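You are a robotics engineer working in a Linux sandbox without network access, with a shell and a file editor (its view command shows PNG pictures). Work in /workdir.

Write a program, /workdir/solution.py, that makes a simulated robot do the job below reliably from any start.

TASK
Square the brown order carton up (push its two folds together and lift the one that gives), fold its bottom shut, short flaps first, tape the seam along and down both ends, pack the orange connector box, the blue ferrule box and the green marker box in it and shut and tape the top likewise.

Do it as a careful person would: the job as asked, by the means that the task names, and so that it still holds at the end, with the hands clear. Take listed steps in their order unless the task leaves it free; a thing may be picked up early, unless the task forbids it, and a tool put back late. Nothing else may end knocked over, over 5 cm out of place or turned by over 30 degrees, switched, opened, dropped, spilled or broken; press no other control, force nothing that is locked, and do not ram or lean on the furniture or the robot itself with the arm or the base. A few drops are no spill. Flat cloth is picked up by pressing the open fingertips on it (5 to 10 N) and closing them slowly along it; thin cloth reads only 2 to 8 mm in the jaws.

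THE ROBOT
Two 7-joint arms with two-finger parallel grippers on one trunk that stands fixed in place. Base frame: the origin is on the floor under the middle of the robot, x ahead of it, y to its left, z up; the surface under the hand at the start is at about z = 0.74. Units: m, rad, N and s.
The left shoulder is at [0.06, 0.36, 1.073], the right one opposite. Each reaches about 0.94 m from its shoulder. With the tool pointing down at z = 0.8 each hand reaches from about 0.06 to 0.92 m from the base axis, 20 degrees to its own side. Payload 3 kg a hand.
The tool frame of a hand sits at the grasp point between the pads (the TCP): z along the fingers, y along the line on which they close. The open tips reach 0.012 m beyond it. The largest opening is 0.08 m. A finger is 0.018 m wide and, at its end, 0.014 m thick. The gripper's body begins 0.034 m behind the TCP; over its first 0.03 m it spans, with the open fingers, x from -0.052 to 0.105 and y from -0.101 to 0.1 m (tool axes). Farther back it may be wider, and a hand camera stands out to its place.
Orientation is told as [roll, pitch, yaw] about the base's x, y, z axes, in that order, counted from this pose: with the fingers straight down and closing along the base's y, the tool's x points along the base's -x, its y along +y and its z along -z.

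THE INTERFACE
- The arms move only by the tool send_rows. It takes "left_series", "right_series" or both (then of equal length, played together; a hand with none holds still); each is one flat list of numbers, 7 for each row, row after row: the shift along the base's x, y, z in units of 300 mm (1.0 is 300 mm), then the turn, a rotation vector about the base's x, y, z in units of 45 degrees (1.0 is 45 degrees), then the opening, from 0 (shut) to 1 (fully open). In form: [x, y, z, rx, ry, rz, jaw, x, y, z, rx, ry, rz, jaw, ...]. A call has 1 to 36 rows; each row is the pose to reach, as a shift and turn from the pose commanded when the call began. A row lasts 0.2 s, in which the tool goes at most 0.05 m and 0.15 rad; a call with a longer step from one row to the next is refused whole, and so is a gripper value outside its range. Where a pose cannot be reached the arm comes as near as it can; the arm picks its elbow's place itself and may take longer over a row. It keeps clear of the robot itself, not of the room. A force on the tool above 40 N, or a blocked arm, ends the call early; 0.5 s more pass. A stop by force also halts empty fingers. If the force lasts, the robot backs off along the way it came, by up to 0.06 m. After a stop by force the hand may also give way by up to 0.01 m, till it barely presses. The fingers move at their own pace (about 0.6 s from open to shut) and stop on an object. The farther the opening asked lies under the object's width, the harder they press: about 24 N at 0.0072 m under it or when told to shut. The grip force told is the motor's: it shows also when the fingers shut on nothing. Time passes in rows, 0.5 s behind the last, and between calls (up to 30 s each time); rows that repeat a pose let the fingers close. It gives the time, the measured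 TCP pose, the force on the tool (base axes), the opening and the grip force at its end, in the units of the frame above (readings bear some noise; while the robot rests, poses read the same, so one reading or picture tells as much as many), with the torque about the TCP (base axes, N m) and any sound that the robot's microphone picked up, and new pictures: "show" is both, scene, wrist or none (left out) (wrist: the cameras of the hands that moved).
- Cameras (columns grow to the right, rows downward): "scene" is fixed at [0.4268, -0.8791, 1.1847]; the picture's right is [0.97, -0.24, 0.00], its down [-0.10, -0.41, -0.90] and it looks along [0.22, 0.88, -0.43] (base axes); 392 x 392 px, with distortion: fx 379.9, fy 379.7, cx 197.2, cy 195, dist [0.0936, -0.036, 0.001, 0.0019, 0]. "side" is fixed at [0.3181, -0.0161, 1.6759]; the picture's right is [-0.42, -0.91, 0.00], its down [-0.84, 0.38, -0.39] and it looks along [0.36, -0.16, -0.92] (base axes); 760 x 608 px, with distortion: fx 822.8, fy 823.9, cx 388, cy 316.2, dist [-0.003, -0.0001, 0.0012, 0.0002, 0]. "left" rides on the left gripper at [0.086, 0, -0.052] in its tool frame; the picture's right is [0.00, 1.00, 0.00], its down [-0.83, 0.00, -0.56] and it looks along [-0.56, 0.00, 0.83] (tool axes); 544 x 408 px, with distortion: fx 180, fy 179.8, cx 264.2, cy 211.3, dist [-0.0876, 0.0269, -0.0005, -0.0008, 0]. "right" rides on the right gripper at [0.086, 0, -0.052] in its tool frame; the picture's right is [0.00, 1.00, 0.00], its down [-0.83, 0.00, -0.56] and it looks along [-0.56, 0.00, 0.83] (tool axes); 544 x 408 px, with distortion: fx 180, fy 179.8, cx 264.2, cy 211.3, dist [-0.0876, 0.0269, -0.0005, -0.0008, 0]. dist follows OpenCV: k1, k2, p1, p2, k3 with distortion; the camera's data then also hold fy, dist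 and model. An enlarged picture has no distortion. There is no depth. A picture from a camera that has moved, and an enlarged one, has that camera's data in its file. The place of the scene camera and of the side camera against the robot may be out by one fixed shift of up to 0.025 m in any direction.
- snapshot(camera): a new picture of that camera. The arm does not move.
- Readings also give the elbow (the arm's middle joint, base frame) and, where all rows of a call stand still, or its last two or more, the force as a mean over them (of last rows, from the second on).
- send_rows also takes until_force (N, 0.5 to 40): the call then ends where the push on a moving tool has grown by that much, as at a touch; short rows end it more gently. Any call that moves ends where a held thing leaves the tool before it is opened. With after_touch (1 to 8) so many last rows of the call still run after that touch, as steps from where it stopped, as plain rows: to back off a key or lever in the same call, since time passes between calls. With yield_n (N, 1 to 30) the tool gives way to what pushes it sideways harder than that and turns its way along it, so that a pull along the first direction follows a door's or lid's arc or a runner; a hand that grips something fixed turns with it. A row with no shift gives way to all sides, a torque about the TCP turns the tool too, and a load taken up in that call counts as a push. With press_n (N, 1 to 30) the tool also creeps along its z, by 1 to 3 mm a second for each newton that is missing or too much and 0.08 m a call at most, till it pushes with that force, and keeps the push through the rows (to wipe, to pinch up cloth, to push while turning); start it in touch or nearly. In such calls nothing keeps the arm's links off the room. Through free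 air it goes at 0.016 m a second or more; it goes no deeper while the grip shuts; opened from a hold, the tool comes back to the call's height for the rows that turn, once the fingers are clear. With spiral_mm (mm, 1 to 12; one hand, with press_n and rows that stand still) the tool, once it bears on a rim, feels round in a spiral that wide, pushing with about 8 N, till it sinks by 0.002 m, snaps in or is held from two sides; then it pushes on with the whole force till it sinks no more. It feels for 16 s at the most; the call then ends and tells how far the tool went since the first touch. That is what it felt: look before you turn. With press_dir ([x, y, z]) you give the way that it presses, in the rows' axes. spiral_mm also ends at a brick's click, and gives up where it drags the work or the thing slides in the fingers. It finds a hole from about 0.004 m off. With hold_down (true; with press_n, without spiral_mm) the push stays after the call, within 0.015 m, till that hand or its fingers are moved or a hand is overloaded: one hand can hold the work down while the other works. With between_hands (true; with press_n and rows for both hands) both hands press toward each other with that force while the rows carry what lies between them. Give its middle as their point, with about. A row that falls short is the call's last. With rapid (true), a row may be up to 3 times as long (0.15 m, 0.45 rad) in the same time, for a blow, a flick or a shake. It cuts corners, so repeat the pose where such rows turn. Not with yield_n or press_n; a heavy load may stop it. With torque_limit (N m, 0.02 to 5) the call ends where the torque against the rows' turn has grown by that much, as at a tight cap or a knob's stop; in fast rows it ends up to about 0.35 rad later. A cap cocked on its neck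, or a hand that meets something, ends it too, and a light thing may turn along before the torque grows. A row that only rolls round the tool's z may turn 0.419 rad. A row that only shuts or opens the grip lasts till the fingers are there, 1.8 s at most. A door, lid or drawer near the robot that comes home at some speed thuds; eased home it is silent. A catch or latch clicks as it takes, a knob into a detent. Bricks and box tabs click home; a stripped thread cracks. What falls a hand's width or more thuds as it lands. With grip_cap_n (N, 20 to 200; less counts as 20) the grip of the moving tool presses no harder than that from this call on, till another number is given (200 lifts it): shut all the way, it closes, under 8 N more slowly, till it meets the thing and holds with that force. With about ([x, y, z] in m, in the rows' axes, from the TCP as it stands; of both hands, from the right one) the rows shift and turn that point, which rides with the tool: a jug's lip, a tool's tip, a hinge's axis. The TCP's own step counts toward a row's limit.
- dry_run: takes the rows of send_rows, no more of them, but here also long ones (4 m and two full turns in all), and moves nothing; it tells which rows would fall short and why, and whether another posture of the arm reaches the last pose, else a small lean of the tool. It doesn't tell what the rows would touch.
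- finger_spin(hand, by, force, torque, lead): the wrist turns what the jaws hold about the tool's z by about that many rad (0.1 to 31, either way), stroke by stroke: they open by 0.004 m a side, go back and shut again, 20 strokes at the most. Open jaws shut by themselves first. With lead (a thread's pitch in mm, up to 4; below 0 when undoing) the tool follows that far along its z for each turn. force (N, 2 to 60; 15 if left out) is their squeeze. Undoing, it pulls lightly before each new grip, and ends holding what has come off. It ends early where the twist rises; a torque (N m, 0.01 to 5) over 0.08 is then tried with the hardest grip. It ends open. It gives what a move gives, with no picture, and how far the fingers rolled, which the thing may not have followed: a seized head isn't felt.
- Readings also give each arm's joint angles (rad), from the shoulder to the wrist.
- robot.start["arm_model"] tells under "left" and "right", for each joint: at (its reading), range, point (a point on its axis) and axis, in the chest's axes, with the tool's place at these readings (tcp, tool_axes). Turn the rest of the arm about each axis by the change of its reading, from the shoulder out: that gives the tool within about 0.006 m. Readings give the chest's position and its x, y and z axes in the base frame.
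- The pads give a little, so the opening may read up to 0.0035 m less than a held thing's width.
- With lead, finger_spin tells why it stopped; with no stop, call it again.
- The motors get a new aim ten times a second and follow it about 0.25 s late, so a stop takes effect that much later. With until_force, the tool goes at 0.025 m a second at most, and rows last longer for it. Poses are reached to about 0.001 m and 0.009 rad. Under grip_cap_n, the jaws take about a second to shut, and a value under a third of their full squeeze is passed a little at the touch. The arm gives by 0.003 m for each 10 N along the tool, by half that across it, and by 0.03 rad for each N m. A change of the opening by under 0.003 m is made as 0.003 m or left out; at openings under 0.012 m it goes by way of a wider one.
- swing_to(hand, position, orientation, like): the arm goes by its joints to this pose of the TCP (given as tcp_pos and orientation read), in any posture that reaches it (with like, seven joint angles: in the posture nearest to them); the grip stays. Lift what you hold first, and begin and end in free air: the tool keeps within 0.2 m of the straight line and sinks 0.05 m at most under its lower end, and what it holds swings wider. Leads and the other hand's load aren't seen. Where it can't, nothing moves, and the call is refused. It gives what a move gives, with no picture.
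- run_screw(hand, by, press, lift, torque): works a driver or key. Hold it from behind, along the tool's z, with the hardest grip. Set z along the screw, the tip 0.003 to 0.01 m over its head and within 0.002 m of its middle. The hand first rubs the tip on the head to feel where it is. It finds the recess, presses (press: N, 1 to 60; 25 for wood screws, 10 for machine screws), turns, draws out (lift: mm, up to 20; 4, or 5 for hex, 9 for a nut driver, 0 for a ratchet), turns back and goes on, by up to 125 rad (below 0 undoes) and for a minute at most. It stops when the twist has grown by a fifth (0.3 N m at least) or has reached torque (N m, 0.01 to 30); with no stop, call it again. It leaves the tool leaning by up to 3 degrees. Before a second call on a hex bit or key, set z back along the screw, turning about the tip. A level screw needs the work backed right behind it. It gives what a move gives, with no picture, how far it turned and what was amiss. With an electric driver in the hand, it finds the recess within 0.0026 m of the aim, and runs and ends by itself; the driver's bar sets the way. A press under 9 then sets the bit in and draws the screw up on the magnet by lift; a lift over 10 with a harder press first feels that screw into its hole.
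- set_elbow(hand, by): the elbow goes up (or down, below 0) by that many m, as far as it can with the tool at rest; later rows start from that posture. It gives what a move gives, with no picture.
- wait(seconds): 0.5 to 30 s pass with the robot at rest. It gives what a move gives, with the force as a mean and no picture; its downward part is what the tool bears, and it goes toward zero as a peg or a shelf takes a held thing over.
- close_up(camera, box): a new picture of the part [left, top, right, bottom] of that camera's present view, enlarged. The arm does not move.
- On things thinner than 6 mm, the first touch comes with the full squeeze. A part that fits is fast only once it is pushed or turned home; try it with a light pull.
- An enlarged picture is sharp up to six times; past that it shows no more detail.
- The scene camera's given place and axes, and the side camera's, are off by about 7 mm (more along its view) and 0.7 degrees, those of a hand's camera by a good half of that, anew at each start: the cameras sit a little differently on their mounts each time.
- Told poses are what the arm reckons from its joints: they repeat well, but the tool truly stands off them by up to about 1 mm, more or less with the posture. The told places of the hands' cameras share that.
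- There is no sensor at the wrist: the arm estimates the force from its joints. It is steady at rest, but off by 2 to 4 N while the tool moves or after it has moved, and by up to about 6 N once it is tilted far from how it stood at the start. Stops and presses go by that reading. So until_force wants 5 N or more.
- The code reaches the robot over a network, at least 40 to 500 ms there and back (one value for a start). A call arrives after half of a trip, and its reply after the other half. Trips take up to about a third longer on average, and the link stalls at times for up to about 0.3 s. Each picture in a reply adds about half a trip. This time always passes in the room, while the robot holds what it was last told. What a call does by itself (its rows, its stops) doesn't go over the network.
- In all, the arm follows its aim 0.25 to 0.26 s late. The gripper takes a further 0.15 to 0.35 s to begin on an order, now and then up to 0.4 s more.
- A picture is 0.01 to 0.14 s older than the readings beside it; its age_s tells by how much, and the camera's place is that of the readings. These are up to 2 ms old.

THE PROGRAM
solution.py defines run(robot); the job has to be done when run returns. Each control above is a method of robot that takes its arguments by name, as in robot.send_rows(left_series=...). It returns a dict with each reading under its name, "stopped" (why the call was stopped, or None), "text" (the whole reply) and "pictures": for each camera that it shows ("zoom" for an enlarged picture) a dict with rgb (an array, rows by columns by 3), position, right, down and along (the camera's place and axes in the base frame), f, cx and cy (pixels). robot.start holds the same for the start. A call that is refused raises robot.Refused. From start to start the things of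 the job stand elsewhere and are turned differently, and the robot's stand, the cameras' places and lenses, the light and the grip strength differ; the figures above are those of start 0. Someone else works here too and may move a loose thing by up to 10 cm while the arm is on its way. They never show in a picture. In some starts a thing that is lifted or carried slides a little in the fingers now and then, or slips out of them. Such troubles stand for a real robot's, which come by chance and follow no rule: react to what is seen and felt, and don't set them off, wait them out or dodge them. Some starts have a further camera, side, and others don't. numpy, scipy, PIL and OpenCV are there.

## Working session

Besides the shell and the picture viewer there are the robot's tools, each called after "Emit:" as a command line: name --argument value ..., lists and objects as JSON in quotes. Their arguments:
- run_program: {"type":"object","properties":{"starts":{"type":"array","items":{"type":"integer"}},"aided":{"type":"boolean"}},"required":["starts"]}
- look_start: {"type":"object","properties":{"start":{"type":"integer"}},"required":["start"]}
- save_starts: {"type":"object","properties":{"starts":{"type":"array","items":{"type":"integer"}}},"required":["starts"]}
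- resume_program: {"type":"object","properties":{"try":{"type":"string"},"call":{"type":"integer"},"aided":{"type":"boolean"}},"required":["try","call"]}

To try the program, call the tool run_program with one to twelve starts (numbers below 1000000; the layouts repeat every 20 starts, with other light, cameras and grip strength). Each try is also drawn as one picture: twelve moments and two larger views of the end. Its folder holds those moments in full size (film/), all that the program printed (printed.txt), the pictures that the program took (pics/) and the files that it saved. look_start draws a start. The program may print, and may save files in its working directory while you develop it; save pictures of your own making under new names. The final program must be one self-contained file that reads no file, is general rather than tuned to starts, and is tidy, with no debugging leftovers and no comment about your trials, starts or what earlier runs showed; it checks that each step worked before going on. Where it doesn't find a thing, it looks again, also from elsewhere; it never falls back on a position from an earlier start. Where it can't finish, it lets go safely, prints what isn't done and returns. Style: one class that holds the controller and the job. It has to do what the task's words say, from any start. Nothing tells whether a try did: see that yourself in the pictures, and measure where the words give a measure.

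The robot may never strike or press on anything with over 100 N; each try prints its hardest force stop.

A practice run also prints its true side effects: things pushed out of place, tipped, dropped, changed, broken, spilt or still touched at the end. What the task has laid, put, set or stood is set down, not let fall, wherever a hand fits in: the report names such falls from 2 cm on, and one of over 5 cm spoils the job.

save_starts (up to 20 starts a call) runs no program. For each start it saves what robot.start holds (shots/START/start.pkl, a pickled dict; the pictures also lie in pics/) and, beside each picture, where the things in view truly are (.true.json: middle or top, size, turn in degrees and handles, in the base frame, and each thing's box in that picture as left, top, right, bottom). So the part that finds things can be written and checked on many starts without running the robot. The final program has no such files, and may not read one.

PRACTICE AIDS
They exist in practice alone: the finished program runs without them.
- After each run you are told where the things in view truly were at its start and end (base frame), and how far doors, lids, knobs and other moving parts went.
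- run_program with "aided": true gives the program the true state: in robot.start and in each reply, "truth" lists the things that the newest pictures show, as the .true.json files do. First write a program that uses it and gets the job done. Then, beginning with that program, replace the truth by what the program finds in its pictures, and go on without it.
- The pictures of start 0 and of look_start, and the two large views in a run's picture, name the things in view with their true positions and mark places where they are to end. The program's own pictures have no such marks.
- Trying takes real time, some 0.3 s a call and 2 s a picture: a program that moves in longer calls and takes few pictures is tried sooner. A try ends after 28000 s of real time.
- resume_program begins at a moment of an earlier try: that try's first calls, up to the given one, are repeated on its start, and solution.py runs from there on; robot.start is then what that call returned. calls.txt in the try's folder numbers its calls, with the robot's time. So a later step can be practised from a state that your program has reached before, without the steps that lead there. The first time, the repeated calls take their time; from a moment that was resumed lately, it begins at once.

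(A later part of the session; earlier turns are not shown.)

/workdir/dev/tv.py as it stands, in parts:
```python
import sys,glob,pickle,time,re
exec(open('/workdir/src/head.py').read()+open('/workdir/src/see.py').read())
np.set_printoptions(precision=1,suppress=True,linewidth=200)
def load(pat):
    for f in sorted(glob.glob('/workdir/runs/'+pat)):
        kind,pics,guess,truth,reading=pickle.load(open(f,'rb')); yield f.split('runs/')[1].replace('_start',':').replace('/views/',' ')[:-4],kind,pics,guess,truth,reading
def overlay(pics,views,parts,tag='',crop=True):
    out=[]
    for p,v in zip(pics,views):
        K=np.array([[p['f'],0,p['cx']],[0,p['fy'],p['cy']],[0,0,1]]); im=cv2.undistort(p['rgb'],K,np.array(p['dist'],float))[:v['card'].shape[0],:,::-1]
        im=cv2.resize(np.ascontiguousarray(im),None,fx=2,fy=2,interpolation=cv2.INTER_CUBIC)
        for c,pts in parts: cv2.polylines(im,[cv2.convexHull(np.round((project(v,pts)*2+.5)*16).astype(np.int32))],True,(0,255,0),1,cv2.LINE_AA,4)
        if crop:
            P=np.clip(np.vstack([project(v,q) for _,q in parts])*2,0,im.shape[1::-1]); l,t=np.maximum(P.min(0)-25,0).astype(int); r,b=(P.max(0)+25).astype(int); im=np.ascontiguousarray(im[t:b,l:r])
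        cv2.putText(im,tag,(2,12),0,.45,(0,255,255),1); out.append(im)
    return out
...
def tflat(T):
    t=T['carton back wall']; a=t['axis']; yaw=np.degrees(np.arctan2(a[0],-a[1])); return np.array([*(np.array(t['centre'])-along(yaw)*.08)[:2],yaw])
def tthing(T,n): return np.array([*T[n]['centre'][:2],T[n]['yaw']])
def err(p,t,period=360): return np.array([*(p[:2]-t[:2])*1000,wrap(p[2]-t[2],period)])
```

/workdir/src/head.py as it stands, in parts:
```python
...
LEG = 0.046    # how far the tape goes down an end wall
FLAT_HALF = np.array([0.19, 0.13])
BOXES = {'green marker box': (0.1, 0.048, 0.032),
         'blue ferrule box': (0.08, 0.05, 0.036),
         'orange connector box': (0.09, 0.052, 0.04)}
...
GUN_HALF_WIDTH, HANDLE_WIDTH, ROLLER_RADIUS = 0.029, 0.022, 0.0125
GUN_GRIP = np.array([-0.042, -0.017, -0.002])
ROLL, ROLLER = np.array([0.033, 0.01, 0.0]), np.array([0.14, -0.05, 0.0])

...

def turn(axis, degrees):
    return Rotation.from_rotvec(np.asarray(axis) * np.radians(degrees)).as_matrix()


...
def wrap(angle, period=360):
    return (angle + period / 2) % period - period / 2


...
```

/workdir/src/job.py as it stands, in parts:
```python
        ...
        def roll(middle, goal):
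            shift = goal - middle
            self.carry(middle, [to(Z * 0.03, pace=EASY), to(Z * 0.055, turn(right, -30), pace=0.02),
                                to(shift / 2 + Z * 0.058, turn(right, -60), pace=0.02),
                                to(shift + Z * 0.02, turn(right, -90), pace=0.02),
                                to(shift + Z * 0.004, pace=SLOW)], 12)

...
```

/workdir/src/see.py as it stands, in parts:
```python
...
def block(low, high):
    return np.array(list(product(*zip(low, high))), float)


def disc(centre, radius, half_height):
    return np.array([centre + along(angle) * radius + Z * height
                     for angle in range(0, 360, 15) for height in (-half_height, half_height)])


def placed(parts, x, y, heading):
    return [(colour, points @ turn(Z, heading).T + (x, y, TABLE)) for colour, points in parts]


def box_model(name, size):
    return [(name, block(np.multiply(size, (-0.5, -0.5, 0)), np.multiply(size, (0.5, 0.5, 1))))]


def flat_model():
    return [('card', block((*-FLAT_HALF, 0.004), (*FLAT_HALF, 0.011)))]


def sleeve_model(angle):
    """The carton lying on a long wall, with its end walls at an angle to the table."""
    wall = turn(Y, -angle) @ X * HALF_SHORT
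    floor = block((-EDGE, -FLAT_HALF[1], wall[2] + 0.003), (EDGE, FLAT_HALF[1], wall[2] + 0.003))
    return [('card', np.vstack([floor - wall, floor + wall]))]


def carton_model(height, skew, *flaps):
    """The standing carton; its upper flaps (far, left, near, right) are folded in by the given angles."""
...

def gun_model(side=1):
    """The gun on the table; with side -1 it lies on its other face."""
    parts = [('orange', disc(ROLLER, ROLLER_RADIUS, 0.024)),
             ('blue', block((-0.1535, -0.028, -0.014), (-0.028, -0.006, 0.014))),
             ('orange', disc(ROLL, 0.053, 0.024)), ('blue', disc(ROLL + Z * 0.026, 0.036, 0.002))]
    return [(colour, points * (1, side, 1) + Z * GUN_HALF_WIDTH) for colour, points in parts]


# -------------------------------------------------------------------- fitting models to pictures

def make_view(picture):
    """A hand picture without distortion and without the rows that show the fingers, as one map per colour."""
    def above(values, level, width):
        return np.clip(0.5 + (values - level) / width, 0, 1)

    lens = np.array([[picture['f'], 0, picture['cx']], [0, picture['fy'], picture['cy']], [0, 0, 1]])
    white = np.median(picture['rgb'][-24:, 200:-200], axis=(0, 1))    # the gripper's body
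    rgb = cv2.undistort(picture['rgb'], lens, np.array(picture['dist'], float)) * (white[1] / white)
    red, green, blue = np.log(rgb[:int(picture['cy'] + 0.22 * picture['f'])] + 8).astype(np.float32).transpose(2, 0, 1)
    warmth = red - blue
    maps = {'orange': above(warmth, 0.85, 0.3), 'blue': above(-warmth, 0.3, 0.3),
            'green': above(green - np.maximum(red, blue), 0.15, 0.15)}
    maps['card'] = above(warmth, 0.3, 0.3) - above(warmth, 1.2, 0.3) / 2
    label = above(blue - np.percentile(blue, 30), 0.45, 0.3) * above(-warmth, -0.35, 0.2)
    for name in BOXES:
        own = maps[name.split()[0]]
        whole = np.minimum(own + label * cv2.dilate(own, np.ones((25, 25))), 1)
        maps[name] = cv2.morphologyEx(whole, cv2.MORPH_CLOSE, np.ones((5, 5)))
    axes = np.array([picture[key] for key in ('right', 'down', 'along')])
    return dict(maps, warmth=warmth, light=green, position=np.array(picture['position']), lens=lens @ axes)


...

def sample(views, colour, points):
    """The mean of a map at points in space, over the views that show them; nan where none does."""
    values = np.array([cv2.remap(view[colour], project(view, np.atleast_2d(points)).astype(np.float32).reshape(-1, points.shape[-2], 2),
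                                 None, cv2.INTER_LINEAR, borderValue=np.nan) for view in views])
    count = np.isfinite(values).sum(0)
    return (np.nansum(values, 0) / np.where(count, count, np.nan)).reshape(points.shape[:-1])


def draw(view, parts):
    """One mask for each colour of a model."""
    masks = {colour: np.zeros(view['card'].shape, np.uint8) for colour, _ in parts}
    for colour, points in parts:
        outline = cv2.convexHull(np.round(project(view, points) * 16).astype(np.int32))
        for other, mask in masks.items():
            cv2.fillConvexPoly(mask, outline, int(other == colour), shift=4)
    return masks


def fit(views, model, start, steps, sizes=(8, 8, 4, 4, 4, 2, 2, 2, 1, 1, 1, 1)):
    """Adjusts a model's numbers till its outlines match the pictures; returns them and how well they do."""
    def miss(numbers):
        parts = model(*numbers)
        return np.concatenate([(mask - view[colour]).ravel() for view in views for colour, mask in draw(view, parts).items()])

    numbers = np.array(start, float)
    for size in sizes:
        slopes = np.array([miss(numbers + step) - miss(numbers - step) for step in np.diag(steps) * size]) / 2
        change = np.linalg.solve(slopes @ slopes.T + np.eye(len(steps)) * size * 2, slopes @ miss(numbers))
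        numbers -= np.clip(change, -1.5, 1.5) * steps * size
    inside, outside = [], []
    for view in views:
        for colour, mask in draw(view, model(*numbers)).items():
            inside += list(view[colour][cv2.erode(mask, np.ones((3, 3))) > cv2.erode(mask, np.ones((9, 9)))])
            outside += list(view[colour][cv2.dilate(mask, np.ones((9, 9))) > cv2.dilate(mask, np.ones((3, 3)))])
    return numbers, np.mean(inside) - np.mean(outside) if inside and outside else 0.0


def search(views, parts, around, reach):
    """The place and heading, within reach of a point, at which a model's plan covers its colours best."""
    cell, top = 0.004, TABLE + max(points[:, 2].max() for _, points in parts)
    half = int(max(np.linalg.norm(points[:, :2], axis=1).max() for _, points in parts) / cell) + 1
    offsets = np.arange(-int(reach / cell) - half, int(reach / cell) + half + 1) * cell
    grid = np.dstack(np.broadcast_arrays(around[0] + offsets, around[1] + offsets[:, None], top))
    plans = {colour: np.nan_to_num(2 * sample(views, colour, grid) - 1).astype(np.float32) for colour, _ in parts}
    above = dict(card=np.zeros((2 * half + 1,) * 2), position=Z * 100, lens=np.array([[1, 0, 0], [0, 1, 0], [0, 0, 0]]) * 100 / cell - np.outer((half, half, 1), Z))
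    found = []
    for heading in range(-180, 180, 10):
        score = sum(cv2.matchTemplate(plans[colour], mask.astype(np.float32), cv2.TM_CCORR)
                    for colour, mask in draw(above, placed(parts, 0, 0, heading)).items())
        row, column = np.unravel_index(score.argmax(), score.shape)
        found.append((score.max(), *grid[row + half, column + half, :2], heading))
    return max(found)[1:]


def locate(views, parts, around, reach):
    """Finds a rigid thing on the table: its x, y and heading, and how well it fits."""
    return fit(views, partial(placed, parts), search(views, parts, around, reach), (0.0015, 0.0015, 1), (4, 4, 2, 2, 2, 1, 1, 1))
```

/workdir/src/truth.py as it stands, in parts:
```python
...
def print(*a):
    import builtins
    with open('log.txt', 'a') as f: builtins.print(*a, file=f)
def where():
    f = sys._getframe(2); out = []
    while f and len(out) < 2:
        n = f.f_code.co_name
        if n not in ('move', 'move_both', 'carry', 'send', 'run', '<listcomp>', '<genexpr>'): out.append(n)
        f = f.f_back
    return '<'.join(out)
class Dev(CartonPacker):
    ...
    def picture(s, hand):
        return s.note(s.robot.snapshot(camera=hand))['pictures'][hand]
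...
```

View /workdir/v.png

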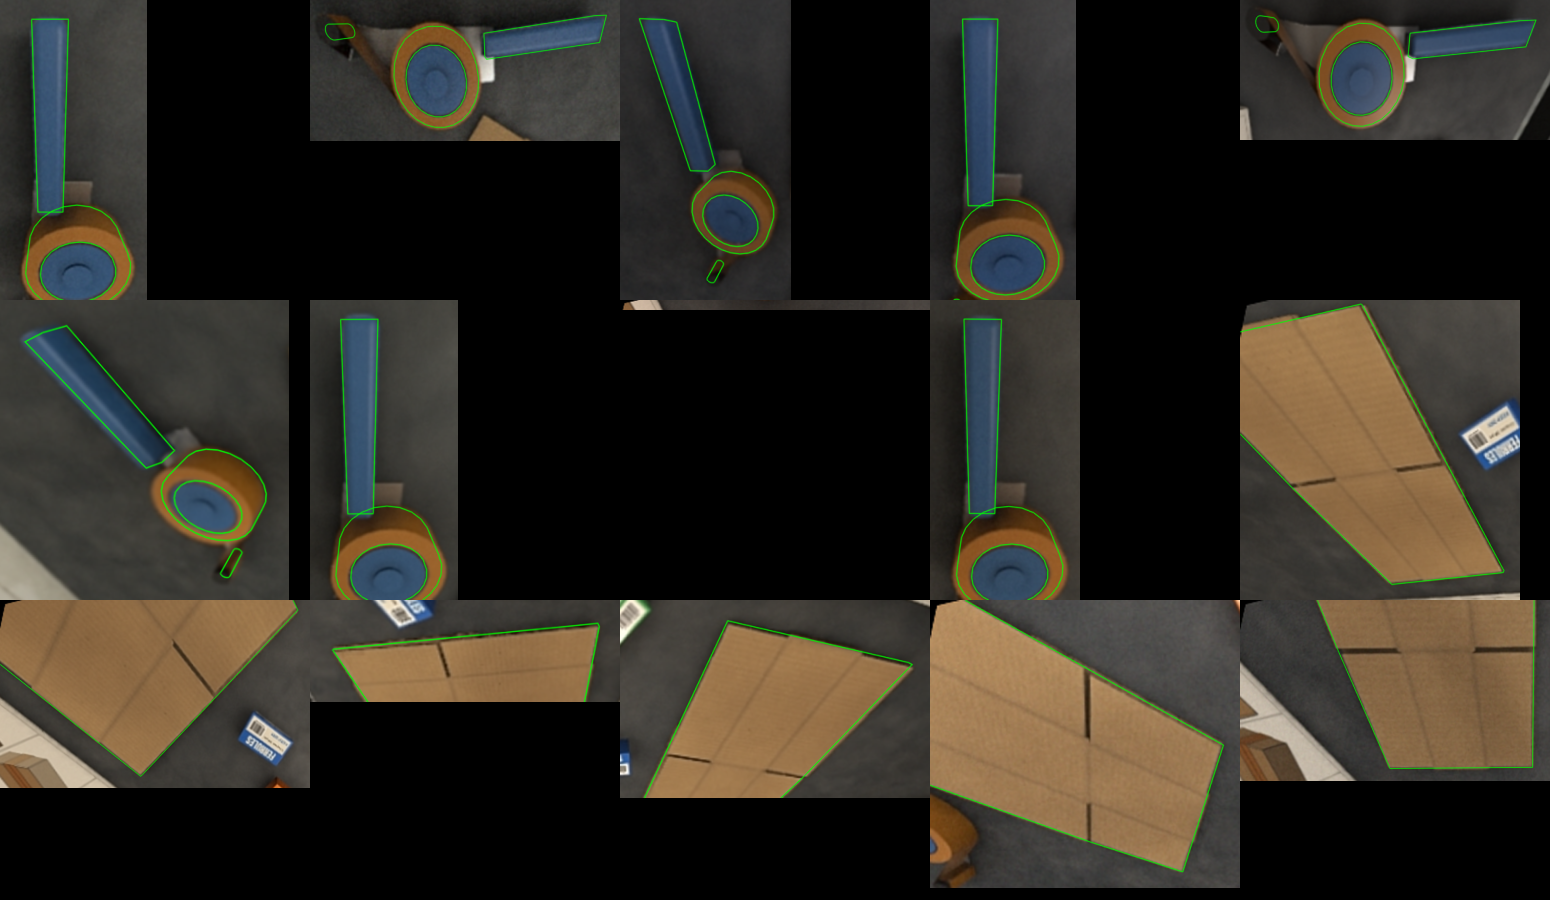

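```bash
cd /workdir && python - <<'E'
s=open('src/see.py').read()
def sub(a,b,new):
    global s
    i=s.index(a); j=s.index(b,i) if b else len(s); s=s[:i]+new+s[j:]
sub("def flat_model","def sleeve_model",'''def flat_model():
    """The flat carton; the fold that gives lies along +x and a little off the table."""
    length, width = FLAT_HALF
    return [('card', np.vstack([block((-length + 0.001, -width, 0.003), (-length + 0.001, width, 0.005)),
                                block((SLOT, -width, 0.006), (length, width, 0.0125))]))]


''')
sub("def gun_model","# ---",'''def gun_model(side=1):
    """Handle, roll and hub of the gun on the table; with side -1 it lies on its other face."""
    parts = [('blue', block((-0.154, -0.028, -0.014), (-0.026, -0.006, 0.014))),
             ('orange', disc(ROLL, 0.0515, 0.024)), ('blue', disc(ROLL + Z * 0.025, 0.0365, 0.002))]
    return [(colour, points * (1, side, 1) + Z * GUN_HALF_WIDTH) for colour, points in parts]


''')
sub("def make_view",'    """A hand','def make_view(picture, mount):\n')
sub("    axes = np.array([picture","def sample",'''    return dict(maps, warmth=warmth, light=green, lens=lens, mount=mount, position=np.array(picture['position']),
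                axes=np.array([picture[key] for key in ('right', 'down', 'along')]))


def project(view, points):
    """The pixels of points; `mount` is the shift and turn by which the camera sits off its told place."""
    local = (points - view['position']) @ view['axes'].T - view['mount'][:3]
    pixels = (local + np.cross(view['mount'][3:], local)) @ view['lens'].T
    return pixels[..., :2] / np.maximum(pixels[..., 2:], 0.005)


''')
sub("def fit(","def search",'''def adjust(scene, start, steps, sizes):
    """Changes the numbers that make a scene, a list of views with their models, till the outlines match."""
    def miss(numbers):
        return np.concatenate([(mask - view[colour]).ravel() for view, parts in scene(*numbers)
                               for colour, mask in draw(view, parts).items()])

    numbers = np.array(start, float)
    for size in sizes:
        slopes = np.array([miss(numbers + step) - miss(numbers - step) for step in np.diag(steps) * size]) / 2
        change = np.linalg.solve(slopes @ slopes.T + np.eye(len(steps)) * size * 2, slopes @ miss(numbers))
        numbers -= np.clip(change, -1.5, 1.5) * steps * size
    return numbers


def agreement(views, parts):
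    """How much more of a model's colours lies just inside its outlines than just outside, up to 1."""
    inside, outside = [], []
    for view in views:
        for colour, mask in draw(view, parts).items():
            inside += list(view[colour][cv2.erode(mask, np.ones((3, 3))) > cv2.erode(mask, np.ones((9, 9)))])
            outside += list(view[colour][cv2.dilate(mask, np.ones((9, 9))) > cv2.dilate(mask, np.ones((3, 3)))])
    return np.mean(inside) - np.mean(outside) if inside and outside else 0.0


def fit(views, model, start, steps, sizes=(8, 8, 4, 4, 4, 2, 2, 2, 1, 1, 1, 1)):
    """The numbers with which a model matches the views, and how well it then agrees with them."""
    numbers = adjust(lambda *numbers: product(views, [model(*numbers)]), start, steps, sizes)
    return numbers, agreement(views, model(*numbers))


''')
sub("    above = dict(card","    found = []",'''    above = dict(light=np.zeros((2 * half + 1,) * 2), position=-Z * 100, axes=np.eye(3), mount=np.zeros(6),
                 lens=np.array([[100 / cell, 0, half], [0, 100 / cell, half], [0, 0, 1]]))
''')
s=s.replace("np.zeros(view['card'].shape","np.zeros(view['light'].shape")
s+='''

def locate_flat(views, around, reach):
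    """Finds the flat carton; the dark slots between its flaps tell which way round it lies."""
    def darkness(heading):
        lines = np.array([[(SLOT + off, side * out, 0.0125) for off in np.linspace(-0.012, 0.012, 13)]
                          for side in (1, -1) for out in np.linspace(0.065, 0.115, 6)])
        light = np.array([sample([view], 'light', placed([(None, lines)], x, y, heading)[0][1]) for view in views])
        depth = np.median(light, -1) - light.min(-1)
        return np.nansum(depth) / max(np.isfinite(depth).sum(), 1)

    (x, y, heading), _ = locate(views, flat_model(), around, reach)
    heading = max(heading, heading + 180, key=darkness)
    global DARK; DARK = darkness(heading), darkness(heading + 180)
    return fit(views, partial(placed, flat_model()), (x, y, wrap(heading)), (0.001, 0.001, 0.5), (2, 2, 1, 1))
'''
open('src/see.py','w').write(s)
h=open('src/head.py').read()
h=h.replace("FLAT_HALF = np.array([0.19, 0.13])","FLAT_HALF, SLOT = np.array([0.19, 0.13]), -0.03").replace("np.array([0.033, 0.01, 0.0])","np.array([0.0364, 0.0093, 0.0])")
open('src/head.py','w').write(h)
E
grep -n "ROLL\b" src/*.py | head; sed -i "s/v\['card'\].shape/v['light'].shape/" dev/tv.py
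cat >> dev/tv.py <<'E'
SH={'bottom open':(0,0),'bottom folded':(95,43),'bottom shut':(90,90),'top open':(0,0),'top spread':(-44,-44),'top shorts in':(56,-44),'top folded':(90,41),'top shut':(90,90)}
def tcart(T,shape):
    l,r=(np.array(T['carton %s wall'%k]['centre']) for k in('left','right')); h=np.degrees(np.arctan2(*(r-l)[1::-1]))
    return np.array([*((l+r)/2)[:2],h if shape=='lying' else wrap(h-45,180)+45])
REF={k.split('start')[1]:v for k,v in pickle.load(open('/workdir/dev/ref.pkl','rb')).items()}
def views_of(kind,pics,E): return [make_view(p,E[6*h:6*h+6]) for p,h in zip(pics,[1] if kind in('gun','held','hover') else [0,1]*4)]
def sq(x): return ' '.join(str(x).split())
def evaluate(run,E):
    out={}
    for tag,kind,pics,guess,T,r in list(load(run+'/views/*'))[:24]:
        if kind in('all','held','hover','bottom shorts in'): continue
        V=views_of(kind,pics,E); g=(*guess[0][:2],guess[1])
        if kind in BOXES:
            if r['left_tcp_pos'][2]<.8: continue
            p,q=locate(V,box_model(kind,BOXES[kind]),guess[0],.12); t=tthing(T,kind); k='box'
        elif kind=='gun': p,q=locate(V,gun_model(),guess[0],.12); t=tthing(T,'blue tape gun'); k=kind
        elif kind=='flat': continue
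        elif kind=='lying': p,q=fit(V,lambda x,y,h,a: placed(sleeve_model(a),x,y,h),(*g,60),(.0015,.0015,.7,1)); t=tcart(T,kind); k=kind
        else:
            H=guess[2]; p,q=fit(V,lambda x,y,h,s: placed(carton_model(H,s,*SH[kind]*2),x,y,h),(*g,-10*(kind=='bottom open')),(.0015,.0015,.7,1)); t=tcart(T,kind); k='carton'
        out.setdefault(k,[]).append([*err(p,t,180),q*10])
    return sq(' '.join('%s %s'%(k,np.mean(v,0)) for k,v in out.items()))
E
cat > dev/t12.py <<'E'
exec(open('/workdir/dev/tv.py').read())
def calib(V,T,sizes=(4,3,2,2,1,1)):
    M=[flat_model(),*[box_model(n,s) for n,s in BOXES.items()],gun_model()]
    F=[locate_flat(V,(.5,-.15),.3)]+[locate(V,m,(.52,.18),.33) for m in M[1:4]]+[locate(V,M[4],(.52,-.5),.3)]
    def scene(*n):
        n=np.array(n); parts=sum((placed(m,*n[12+3*k:15+3*k]) for k,m in enumerate(M)),[])
        return [(dict(v,mount=n[6*(k%2):][:6]),parts) for k,v in enumerate(V)]
    n=adjust(scene,[0]*12+[a for f in F for a in f[0]],([.001]*3+[.003]*3)*2+[.001,.001,.7]*5,sizes)
    return n,'flat %s dark %.2f %.2f q %s'%(err(n[12:15],tflat(T)),*DARK,' '.join('%.2f'%f[1] for f in F))
for s,run in (('10','039_start10'),('13','039_start13'),('3','039_start3'),('4','039_start4'),('17','042_start17'),('38','042_start38')):
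    tag,kind,pics,guess,T,r=next(load('044_start%s/views/01*'%s)); V=views_of(kind,pics,np.zeros(12)); print(s,sq(REF[s]*1000))
    for sel in ((0,1,4,5,6,7),range(8)):
        t0=time.time(); n,o=calib([V[i] for i in sel],T); dt=time.time()-t0
        print('  ',len(sel),sq(n[:12]*1000),sq(o),'%.0fs'%dt,'\n        ',evaluate(run,n))
E
python dev/t12.py
```

```text
src/head.py:32:ROLL, ROLLER = np.array([0.0364, 0.0093, 0.0]), np.array([0.14, -0.05, 0.0])
src/see.py:52:             ('orange', disc(ROLL, 0.0515, 0.024)), ('blue', disc(ROLL + Z * 0.025, 0.0365, 0.002))]
10 [ 3.2 3.5 0.4 11.1 -2.9 0.2 0.7 -1.3 3.7 -1. 4.1 4.6]
   6 [-0.2 2. -0. 12. -7.9 0.1 -0.4 -0.8 3.3 -1.8 2.2 6.2] flat [-0.8 -0.3 -0.5] dark 0.68 0.02 q 0.78 0.63 0.62 0.35 0.77 6s 
         box [-3.5 -0.1 -0.4 9.9] lying [-3. -2.1 0.3 8.3] carton [ 0.5 -0.7 -0.2 8. ]
   8 [ 1.4 2.1 -0. 12.4 -5.8 2.2 0.5 -1. 3.5 -1.7 3.6 6.7] flat [-0.8 -1. -0.5] dark 0.69 0.02 q 0.72 0.61 0.55 0.41 0.80 7s 
         box [-2.6 0.4 -0.4 9.9] lying [-2.8 -1.7 0.4 8.5] carton [ 0.7 -0.6 -0.2 8. ]
13 [-2.1 1.5 1. 3. -5. -6. -1.1 -1.3 -0.7 2.8 -3.8 0.9]
   6 [ 0. 0.1 2.7 2.7 -2.1 -0.2 -0.7 -0.3 -0. 2.6 -0.5 0.6] flat [0.9 0.8 0.5] dark 0.60 0.02 q 0.91 0.95 0.97 0.86 0.81 5s 
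         box [ 2.8 -0.2 -0.4 9.6] lying [ 0.3 -0.2 0.1 7.8] carton [ 2.9 0.3 -0.3 8. ]
   8 [-0.5 0.8 2.3 1.6 -3.1 -0.9 -0.6 0.4 0.3 1.5 -0.5 0.2] flat [0.7 1. 0.4] dark 0.68 0.03 q 0.88 0.95 0.97 0.76 0.82 8s 
         box [ 2.2 -0.3 -0.3 9.6] lying [ 0.3 -0.3 0.2 7.8] carton [ 3.3 -0.1 -0.3 8. ]
3 [ 3. 0. -2.4 -4.3 0.3 -7. -3.2 2.2 -5.3 -10.4 -6.8 -4.6]
   6 [ 3.2 -0.4 1.1 -3.6 2.1 -2.6 -1.8 0.8 -4.1 -4.1 -2.7 -2.5] flat [ 0.9 -0.1 0.1] dark 0.74 0.01 q 0.85 0.92 0.85 0.69 0.72 5s 
         box [ 0.2 -0.9 -0. 9.8] lying [ 2.5 -1.9 0.8 6.4] carton [ 3.4 -2.2 -0.1 7.3]
   8 [ 3.1 0.2 0.9 -3.5 1.6 -1.9 -2. 0.5 -3.5 -3.4 -2.9 -2.3] flat [ 1.3 -1. 0.2] dark 0.77 0.02 q 0.85 0.92 0.87 0.69 0.74 8s 
         box [-0. -1.4 0.1 9.8] lying [ 3. -2.3 0.7 6.5] carton [ 3.7 -2.8 -0.1 7.4]
4 [-0.1 0.6 5.5 13.4 -1.1 2.6 0.1 0.4 -0.9 1.7 -4. -2.3]
   6 [-0.6 -1.2 6.7 14.3 4.5 4.9 0.7 -0.1 0.2 2.8 -1.2 1.3] flat [ 0.3 -0.6 0.3] dark 0.66 0.02 q 0.74 0.73 0.68 0.56 0.78 5s 
         box [-2.5 1.1 -0.6 8.1] lying [-2.8 -2.6 -0.2 6.7] carton [-0.4 -2.6 -1.1 7.4]
   8 [-0.4 -0.7 6.3 14.1 4.3 5.8 1.4 -0.2 0.5 3.3 -0.2 0.3] flat [-0.4 -1.3 0.4] dark 0.66 0.02 q 0.70 0.72 0.69 0.50 0.79 8s 
         box [-2.2 0.9 -0.6 7.9] lying [-2.3 -2.8 -0.1 6.5] carton [ 0.3 -2.7 -1.1 7.4]
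17 [-1.5 1.4 -7.9 -1.3 -1.7 -5.7 -2.7 2.8 -6.6 -1.2 -7.3 -5. ]
   6 [ 0.6 0.2 -3.2 0.5 1.6 -4.7 -0.4 1.6 -3.1 1.8 -1.6 -5. ] flat [0.5 1.6 0.4] dark 0.78 0.02 q 0.82 0.86 0.97 0.63 0.80 5s 
         box [ 1.6 0.7 -0.9 8.7] lying [1.5 0.2 0.3 6.7] carton [ 3. -0.2 0.2 6.1] gun [0.1 1.3 0.2 8.2]
   8 [ 1.2 1.6 -2.9 -2.5 3. -3.6 -0.4 1.8 -3.1 2.1 -1.7 -4.2] flat [-0. 1.2 0.4] dark 0.77 0.02 q 0.82 0.87 0.97 0.70 0.79 7s 
         box [ 2. 0.7 -1. 8.7] lying [ 1.8 -0.4 0.3 6.7] carton [ 3.2 -0.2 0.2 6.2] gun [0.3 1.2 0.2 8.2]
38 [ 0.3 0.9 1.7 5.8 -4.8 3.9 -0.6 -2.6 4.6 3.4 1. -4. ]
   6 [ 0.1 -1. 1.9 5.4 -2.5 -2.3 0.3 -2.5 6.9 0.4 -1.2 -0.2] flat [-2. -1. 0.1] dark 0.59 0.01 q 0.68 0.86 0.89 0.67 0.80 5s 
         box [-0.5 1.1 -0.2 9.2] lying [-3.2 0.2 0.4 7.7] carton [-1.8 0.2 -0.2 7.5] gun [0.4 1.1 0.1 8.7]
   8 [ 0.8 -0. 1.4 3.8 -1.9 0.3 0.8 -2.6 7.1 0.9 -0.3 0.5] flat [-2.4 -0.9 0.1] dark 0.63 0.01 q 0.70 0.85 0.88 0.67 0.81 8s 
         box [0.1 0.6 0.1 9. ] lying [-3. -0.1 0.3 7.7] carton [-1.7 -0.3 0. 7.7] gun [0.3 1.3 0.1 8.7]
```

```bash
cd /workdir && cp src/see.py dev/see_masks.py && python - <<'E'
s=open('src/see.py').read()
def sub(a,b,new):
    global s
    i=s.index(a); j=s.index(b,i) if b else len(s); s=s[:i]+new+s[j:]
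sub("def sample","def draw",'''def read(image, pixels):
    """An image's values at an array of pixels; nan outside it."""
    return cv2.remap(image.astype(np.float32), pixels.astype(np.float32), None, cv2.INTER_LINEAR, borderValue=np.nan)


def sample(views, colour, points):
    """The mean of a map at an array of points in space, over the views that show them; nan where none does."""
    values = np.array([read(view[colour], project(view, points)) for view in views])
    count = np.isfinite(values).sum(0)
    return np.nansum(values, 0) / np.where(count, count, np.nan)


''')
sub("def adjust(","def search",'''def match_outline(view, parts, reach):
    """Pairs points on a model's outlines with edges of their colour that lie within reach (pixels).

    Returns how many points are in view, and a function that tells how far a changed model misses the edges.
    """
    masks, offsets = draw(view, parts), np.arange(-reach - 2, reach + 3)
    pairs, in_view = [], 0
    for number, (colour, corners) in enumerate(parts):
        pixels = project(view, corners)
        ring = cv2.convexHull(pixels.astype(np.float32), returnPoints=False)[:, 0]
        sides = pixels[np.roll(ring, -1)] - pixels[ring]
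        lengths = np.linalg.norm(sides, axis=1) + 1e-9
        counts = np.clip(lengths / 3, 1, 150).astype(int)
        part = np.concatenate([(np.arange(count) + 0.5) / count for count in counts])[:, None]
        start, end = (np.eye(len(corners))[np.repeat(ends, counts)] for ends in (ring, np.roll(ring, -1)))
        blends, normals = start + (end - start) * part, np.repeat(sides[:, ::-1] * (1, -1) / lengths[:, None], counts, 0)
        spots = project(view, blends @ corners)
        lines = spots[:, None] + normals[:, None] * offsets[:, None]
        drawn, seen = read(masks[colour], lines), read(view[colour], lines)
        visible = drawn[:, reach] - drawn[:, reach + 4] > 0.7
        drops, middles = np.nan_to_num(seen[:, :-4] - seen[:, 4:]).clip(0), offsets[2:-2]
        best = middles[(drops * (1 - 0.4 * (middles / reach) ** 2)).argmax(1)]
        drops *= abs(middles - best[:, None]) <= 3
        good = visible & (drops.max(1) > 0.55)
        edges = (spots[good] * normals[good]).sum(1) + drops[good] @ middles / drops[good].sum(1)
        pairs.append((number, blends[good], normals[good], edges))
        in_view += visible.sum()
    return in_view, lambda view, parts: np.concatenate([
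        (project(view, blends @ parts[number][1]) * normals).sum(1) - edges for number, blends, normals, edges in pairs])


def adjust(scene, start, spreads, reaches):
    """Changes the numbers that make a scene, a list of views with their models, till the outlines match.

    The spreads tell how far each number may be expected to be off. Returns the numbers, and the share
    of the outlines that then lies on edges.
    """
    def miss(numbers):
        return np.concatenate([match(*seen) for match, seen in zip(matches, scene(*numbers))])

    numbers, spreads = np.array(start, float), np.array(spreads)
    for reach in reaches:
        in_view, matches = zip(*(match_outline(*seen, reach) for seen in scene(*numbers)))
        misses = miss(numbers)
        slopes = np.array([miss(numbers + step) - misses for step in np.diag(spreads) / 100]) * 100
        weighted = slopes * 0.1 / (1 + (misses * 4 / reach) ** 2)
        numbers -= spreads * np.linalg.solve(weighted @ slopes.T + np.eye(len(spreads)),
                                             weighted @ misses + (numbers - start) / spreads)
    return numbers, np.sum(abs(miss(numbers)) < 2.5) / max(sum(in_view), 20)


def fit(views, model, start, spreads, reaches=(24, 24, 16, 12, 8, 6, 5, 5)):
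    return adjust(lambda *numbers: product(views, [model(*numbers)]), start, spreads, reaches)


''')
s=s.replace("search(views, parts, around, reach), (0.0015, 0.0015, 1), (4, 4, 2, 2, 2, 1, 1, 1))","search(views, parts, around, reach), SPREADS, (10, 8, 6, 5, 5))")
s=s.replace("(x, y, wrap(heading)), (0.001, 0.001, 0.5), (2, 2, 1, 1))","(x, y, wrap(heading)), SPREADS, (6, 5, 5))")
open('src/see.py','w').write(s)
h=open('src/head.py').read()
h=h.replace("\n\ndef turn(","SPREADS = (0.02, 0.02, 15)    # how far a guess at a thing's x, y and heading may be off\n\n\ndef turn(",1).replace("0.64)]\nSPREADS","0.64)]\nSPREADS")
open('src/head.py','w').write(h)
t=open('dev/tv.py').read()
t=t.replace("(.0015,.0015,.7,1)","(*SPREADS,8)"); open('dev/tv.py','w').write(t)
t=open('dev/t12.py').read()
t=t.replace("([.001]*3+[.003]*3)*2+[.001,.001,.7]*5,sizes)","([.0025]*3+[.004]*3)*2+list(SPREADS)*5,sizes)[0]").replace("sizes=(4,3,2,2,1,1)","sizes=(10,8,6,5,5)").replace("for sel in ((0,1,4,5,6,7),range(8))","for sel in ((0,1,4,5),(0,1,4,5,6,7),range(8))"); open('dev/t12.py','w').write(t)
E
python dev/t12.py
```

```text
10 [ 3.2 3.5 0.4 11.1 -2.9 0.2 0.7 -1.3 3.7 -1. 4.1 4.6]
   4 [ 1.3 5.1 1.5 5.4 -5.1 1.5 1.6 -1.5 5.2 -0.6 4.9 8. ] flat [-0.2 -1.1 -0.4] dark 0.63 0.02 q 0.74 0.54 0.58 0.51 0.95 0s 
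         box [-1.8 -0.9 -0.2 10. ] lying [-2.8 -0.8 0.4 9. ] carton [ 0.9 -1.3 -0.2 8.5]
   6 [ 1.9 5.1 1.8 6. -4.5 1.8 0.9 -1.8 5.2 -0.8 4.7 6.3] flat [ 0.2 -1. -0.4] dark 0.69 0.02 q 0.72 0.48 0.61 0.36 0.77 1s 
         box [-1.2 -0.7 -0.1 10. ] lying [-2.6 -0.9 0.4 9.2] carton [ 1.2 -1.1 -0.1 8.6]
   8 [ 2.4 5.1 1.1 5.7 -3.5 0.9 1. -1.7 4.7 -1.2 4.5 6.8] flat [-0.5 -1.2 -0.4] dark 0.69 0.02 q 0.64 0.48 0.44 0.45 0.81 1s 
         box [-1.2 -0.4 -0.1 10. ] lying [-3.3 -0.8 0.4 9.1] carton [ 0.5 -1.2 -0.2 8.5]
13 [-2.1 1.5 1. 3. -5. -6. -1.1 -1.3 -0.7 2.8 -3.8 0.9]
   4 [-0.8 -0.3 5. 1. -2.8 0.5 0.3 -0.2 1.8 2.2 -1.9 3.4] flat [0.5 1.8 0.6] dark 0.67 0.02 q 0.98 0.95 0.93 0.87 0.89 0s 
         box [ 2.3 0.3 -0.2 9.7] lying [0.4 3.2 0.4 7.9] carton [ 3.3 0.4 -0.1 8.3]
   6 [-1.1 -0.1 5. 2. -3.3 0.4 0. -0.2 1.1 2.3 -0.5 2.7] flat [1.3 1. 0.6] dark 0.60 0.02 q 0.89 0.93 0.98 0.88 0.88 1s 
         box [ 2. 0.2 -0.2 9.7] lying [0.6 2.6 0.4 7.9] carton [3.5 0.2 0. 8.4]
   8 [-1. 0.3 4.3 1.9 -3.1 0.6 -0.1 0.7 0.7 0.3 -0.9 2.5] flat [0.8 0.5 0.6] dark 0.67 0.02 q 0.89 0.95 0.98 0.78 0.88 1s 
         box [ 1.9 -0. -0.2 9.7] lying [0.4 1.8 0.4 8.3] carton [ 3.3 0.7 -0. 8.8]
3 [ 3. 0. -2.4 -4.3 0.3 -7. -3.2 2.2 -5.3 -10.4 -6.8 -4.6]
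   4 [ 3.4 -0.8 1.1 -0.9 1.8 -3.5 -2.2 -0.9 -4.3 -0.1 -3. -3. ] flat [ 1.1 0.5 -0.1] dark 0.78 0.01 q 0.92 0.90 0.76 0.61 0.80 0s 
         box [ 0.3 -0.9 -0.1 10. ] lying [2.1 0.9 0.8 7.3] carton [ 3.2 -1.6 -0.2 8.3]
   6 [ 3.1 -1.1 1.8 -1.7 2.8 -3.4 -2.2 -0.9 -4.3 0. -3.4 -1.8] flat [ 0.9 0.4 -0. ] dark 0.75 0.01 q 0.93 0.90 0.79 0.73 0.80 1s 
         box [ 0. -0.7 -0.1 9.8] lying [2. 1.4 0.8 7.3] carton [ 2.9 -1.7 -0.2 8.1]
   8 [ 3.3 -0.3 1.5 -2.6 2.8 -3.6 -2.3 -1.5 -3.8 1.1 -3.7 -1.9] flat [ 1.2 -0.2 0. ] dark 0.78 0.02 q 0.95 0.92 0.82 0.69 0.82 1s 
         box [-0. -1.1 -0.1 10. ] lying [2.1 0.6 0.8 7. ] carton [ 3.2 -1.9 -0.2 8. ]
4 [-0.1 0.6 5.5 13.4 -1.1 2.6 0.1 0.4 -0.9 1.7 -4. -2.3]
   4 [-1.2 3.2 7.6 5.2 -1.2 5.4 1.7 -0.6 1.4 2.1 -1.8 -0.6] flat [-2.5 -0.3 0.2] dark 0.56 0.01 q 0.82 0.63 0.71 0.51 0.86 0s 
         box [-0.7 0. -0.2 6.1] lying [-2.7 -0.9 -0.1 8.3] carton [ 0.8 -1.8 -0.6 9.1]
   6 [-1.1 2.6 11.5 6.4 2.4 5.7 0.8 0.2 2.1 2.4 -2. 1.4] flat [-0.6 -0. 0.4] dark 0.66 0.02 q 0.76 0.64 0.61 0.53 0.82 1s 
         box [-0.5 -1.4 -0.2 8.7] lying [-1.4 -1.1 -0. 8.2] carton [ 2.2 -1.9 -0.4 8.6]
   8 [-1.5 3.1 11.1 5.4 2.2 5.7 1.6 0.4 2. 1.9 -1.7 2.4] flat [-1.1 -0.7 0.4] dark 0.65 0.02 q 0.71 0.60 0.61 0.43 0.83 1s 
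         box [-0.6 -1.6 -0.1 8.1] lying [-1.7 -1.3 -0. 8.3] carton [ 1.9 -2. -0.4 8.7]
17 [-1.5 1.4 -7.9 -1.3 -1.7 -5.7 -2.7 2.8 -6.6 -1.2 -7.3 -5. ]
   4 [ 0.6 -0.4 -2.9 0. 1.1 -1.2 0. 1.8 -3.7 1.7 -0.8 -3.9] flat [1.1 1.2 0.4] dark 0.87 0.02 q 0.89 0.96 1.00 0.72 0.92 0s 
         box [ 0.9 0.7 -0.4 9.1] lying [1.1 1.8 0.7 7.4] carton [ 2.3 -0.1 0.2 6.5] gun [0.3 1.4 0.2 8.5]
   6 [ 0.4 -0.2 -3.5 1.6 0.5 -3.1 0.4 1.9 -4.3 2. 0.9 -4.2] flat [1.5 1.2 0.3] dark 0.77 0.02 q 0.91 0.89 1.00 0.69 0.88 1s 
         box [ 1.3 0.7 -0.5 9.1] lying [1.1 1. 0.7 7.6] carton [2.4 0. 0.1 6.6] gun [0.3 1.5 0.1 8.6]
   8 [ 0.6 1. -4.5 0. 1. -4.2 0.7 1.9 -3.7 2.3 0.7 -4.1] flat [0.6 1.3 0.3] dark 0.78 0.02 q 0.88 0.91 0.99 0.72 0.88 1s 
         box [ 1.7 0.6 -0.4 9.2] lying [1.1 0.3 0.6 7.7] carton [ 2.3 -0. 0.1 7. ] gun [0.6 1.8 0.1 8.5]
38 [ 0.3 0.9 1.7 5.8 -4.8 3.9 -0.6 -2.6 4.6 3.4 1. -4. ]
   4 [-0.5 1. 3.6 0.9 -3.7 -0.6 -0.3 -4.1 10.3 -1.9 -2.7 -3.7] flat [-4.3 -0.3 -0.2] dark 0.60 0.01 q 0.67 0.90 0.89 0.86 0.93 0s 
         box [-0.8 0.1 -0.2 9.1] lying [-2.5 0.6 0.5 8.7] carton [-1.1 -0.8 0.3 7.7] gun [-0.6 -0. -0.3 9.2]
   6 [-0.1 0.9 4.8 1.8 -3.1 -1.5 -0.4 -3.3 11.4 -1.6 -2.9 -3.1] flat [-2. 0.7 0. ] dark 0.59 0.01 q 0.59 0.84 0.89 0.69 0.83 1s 
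         box [-0.6 -0.4 -0.1 9.8] lying [-1.5 1.7 0.4 8.3] carton [-0.1 -0.8 0.4 7.1] gun [ 0.6 0.2 -0.3 9.2]
   8 [-0.5 1.5 4.3 0.6 -3.3 -0.7 -0.1 -3.2 11.2 -2.2 -2.8 -2.5] flat [-2.8 0.4 -0.1] dark 0.63 0.01 q 0.61 0.80 0.89 0.70 0.84 1s 
         box [-0.8 -0.6 -0.1 9.3] lying [-1.7 0.8 0.5 8.6] carton [-0.3 -0.9 0.4 7.6] gun [ 0.4 0.5 -0.3 9.2]
```

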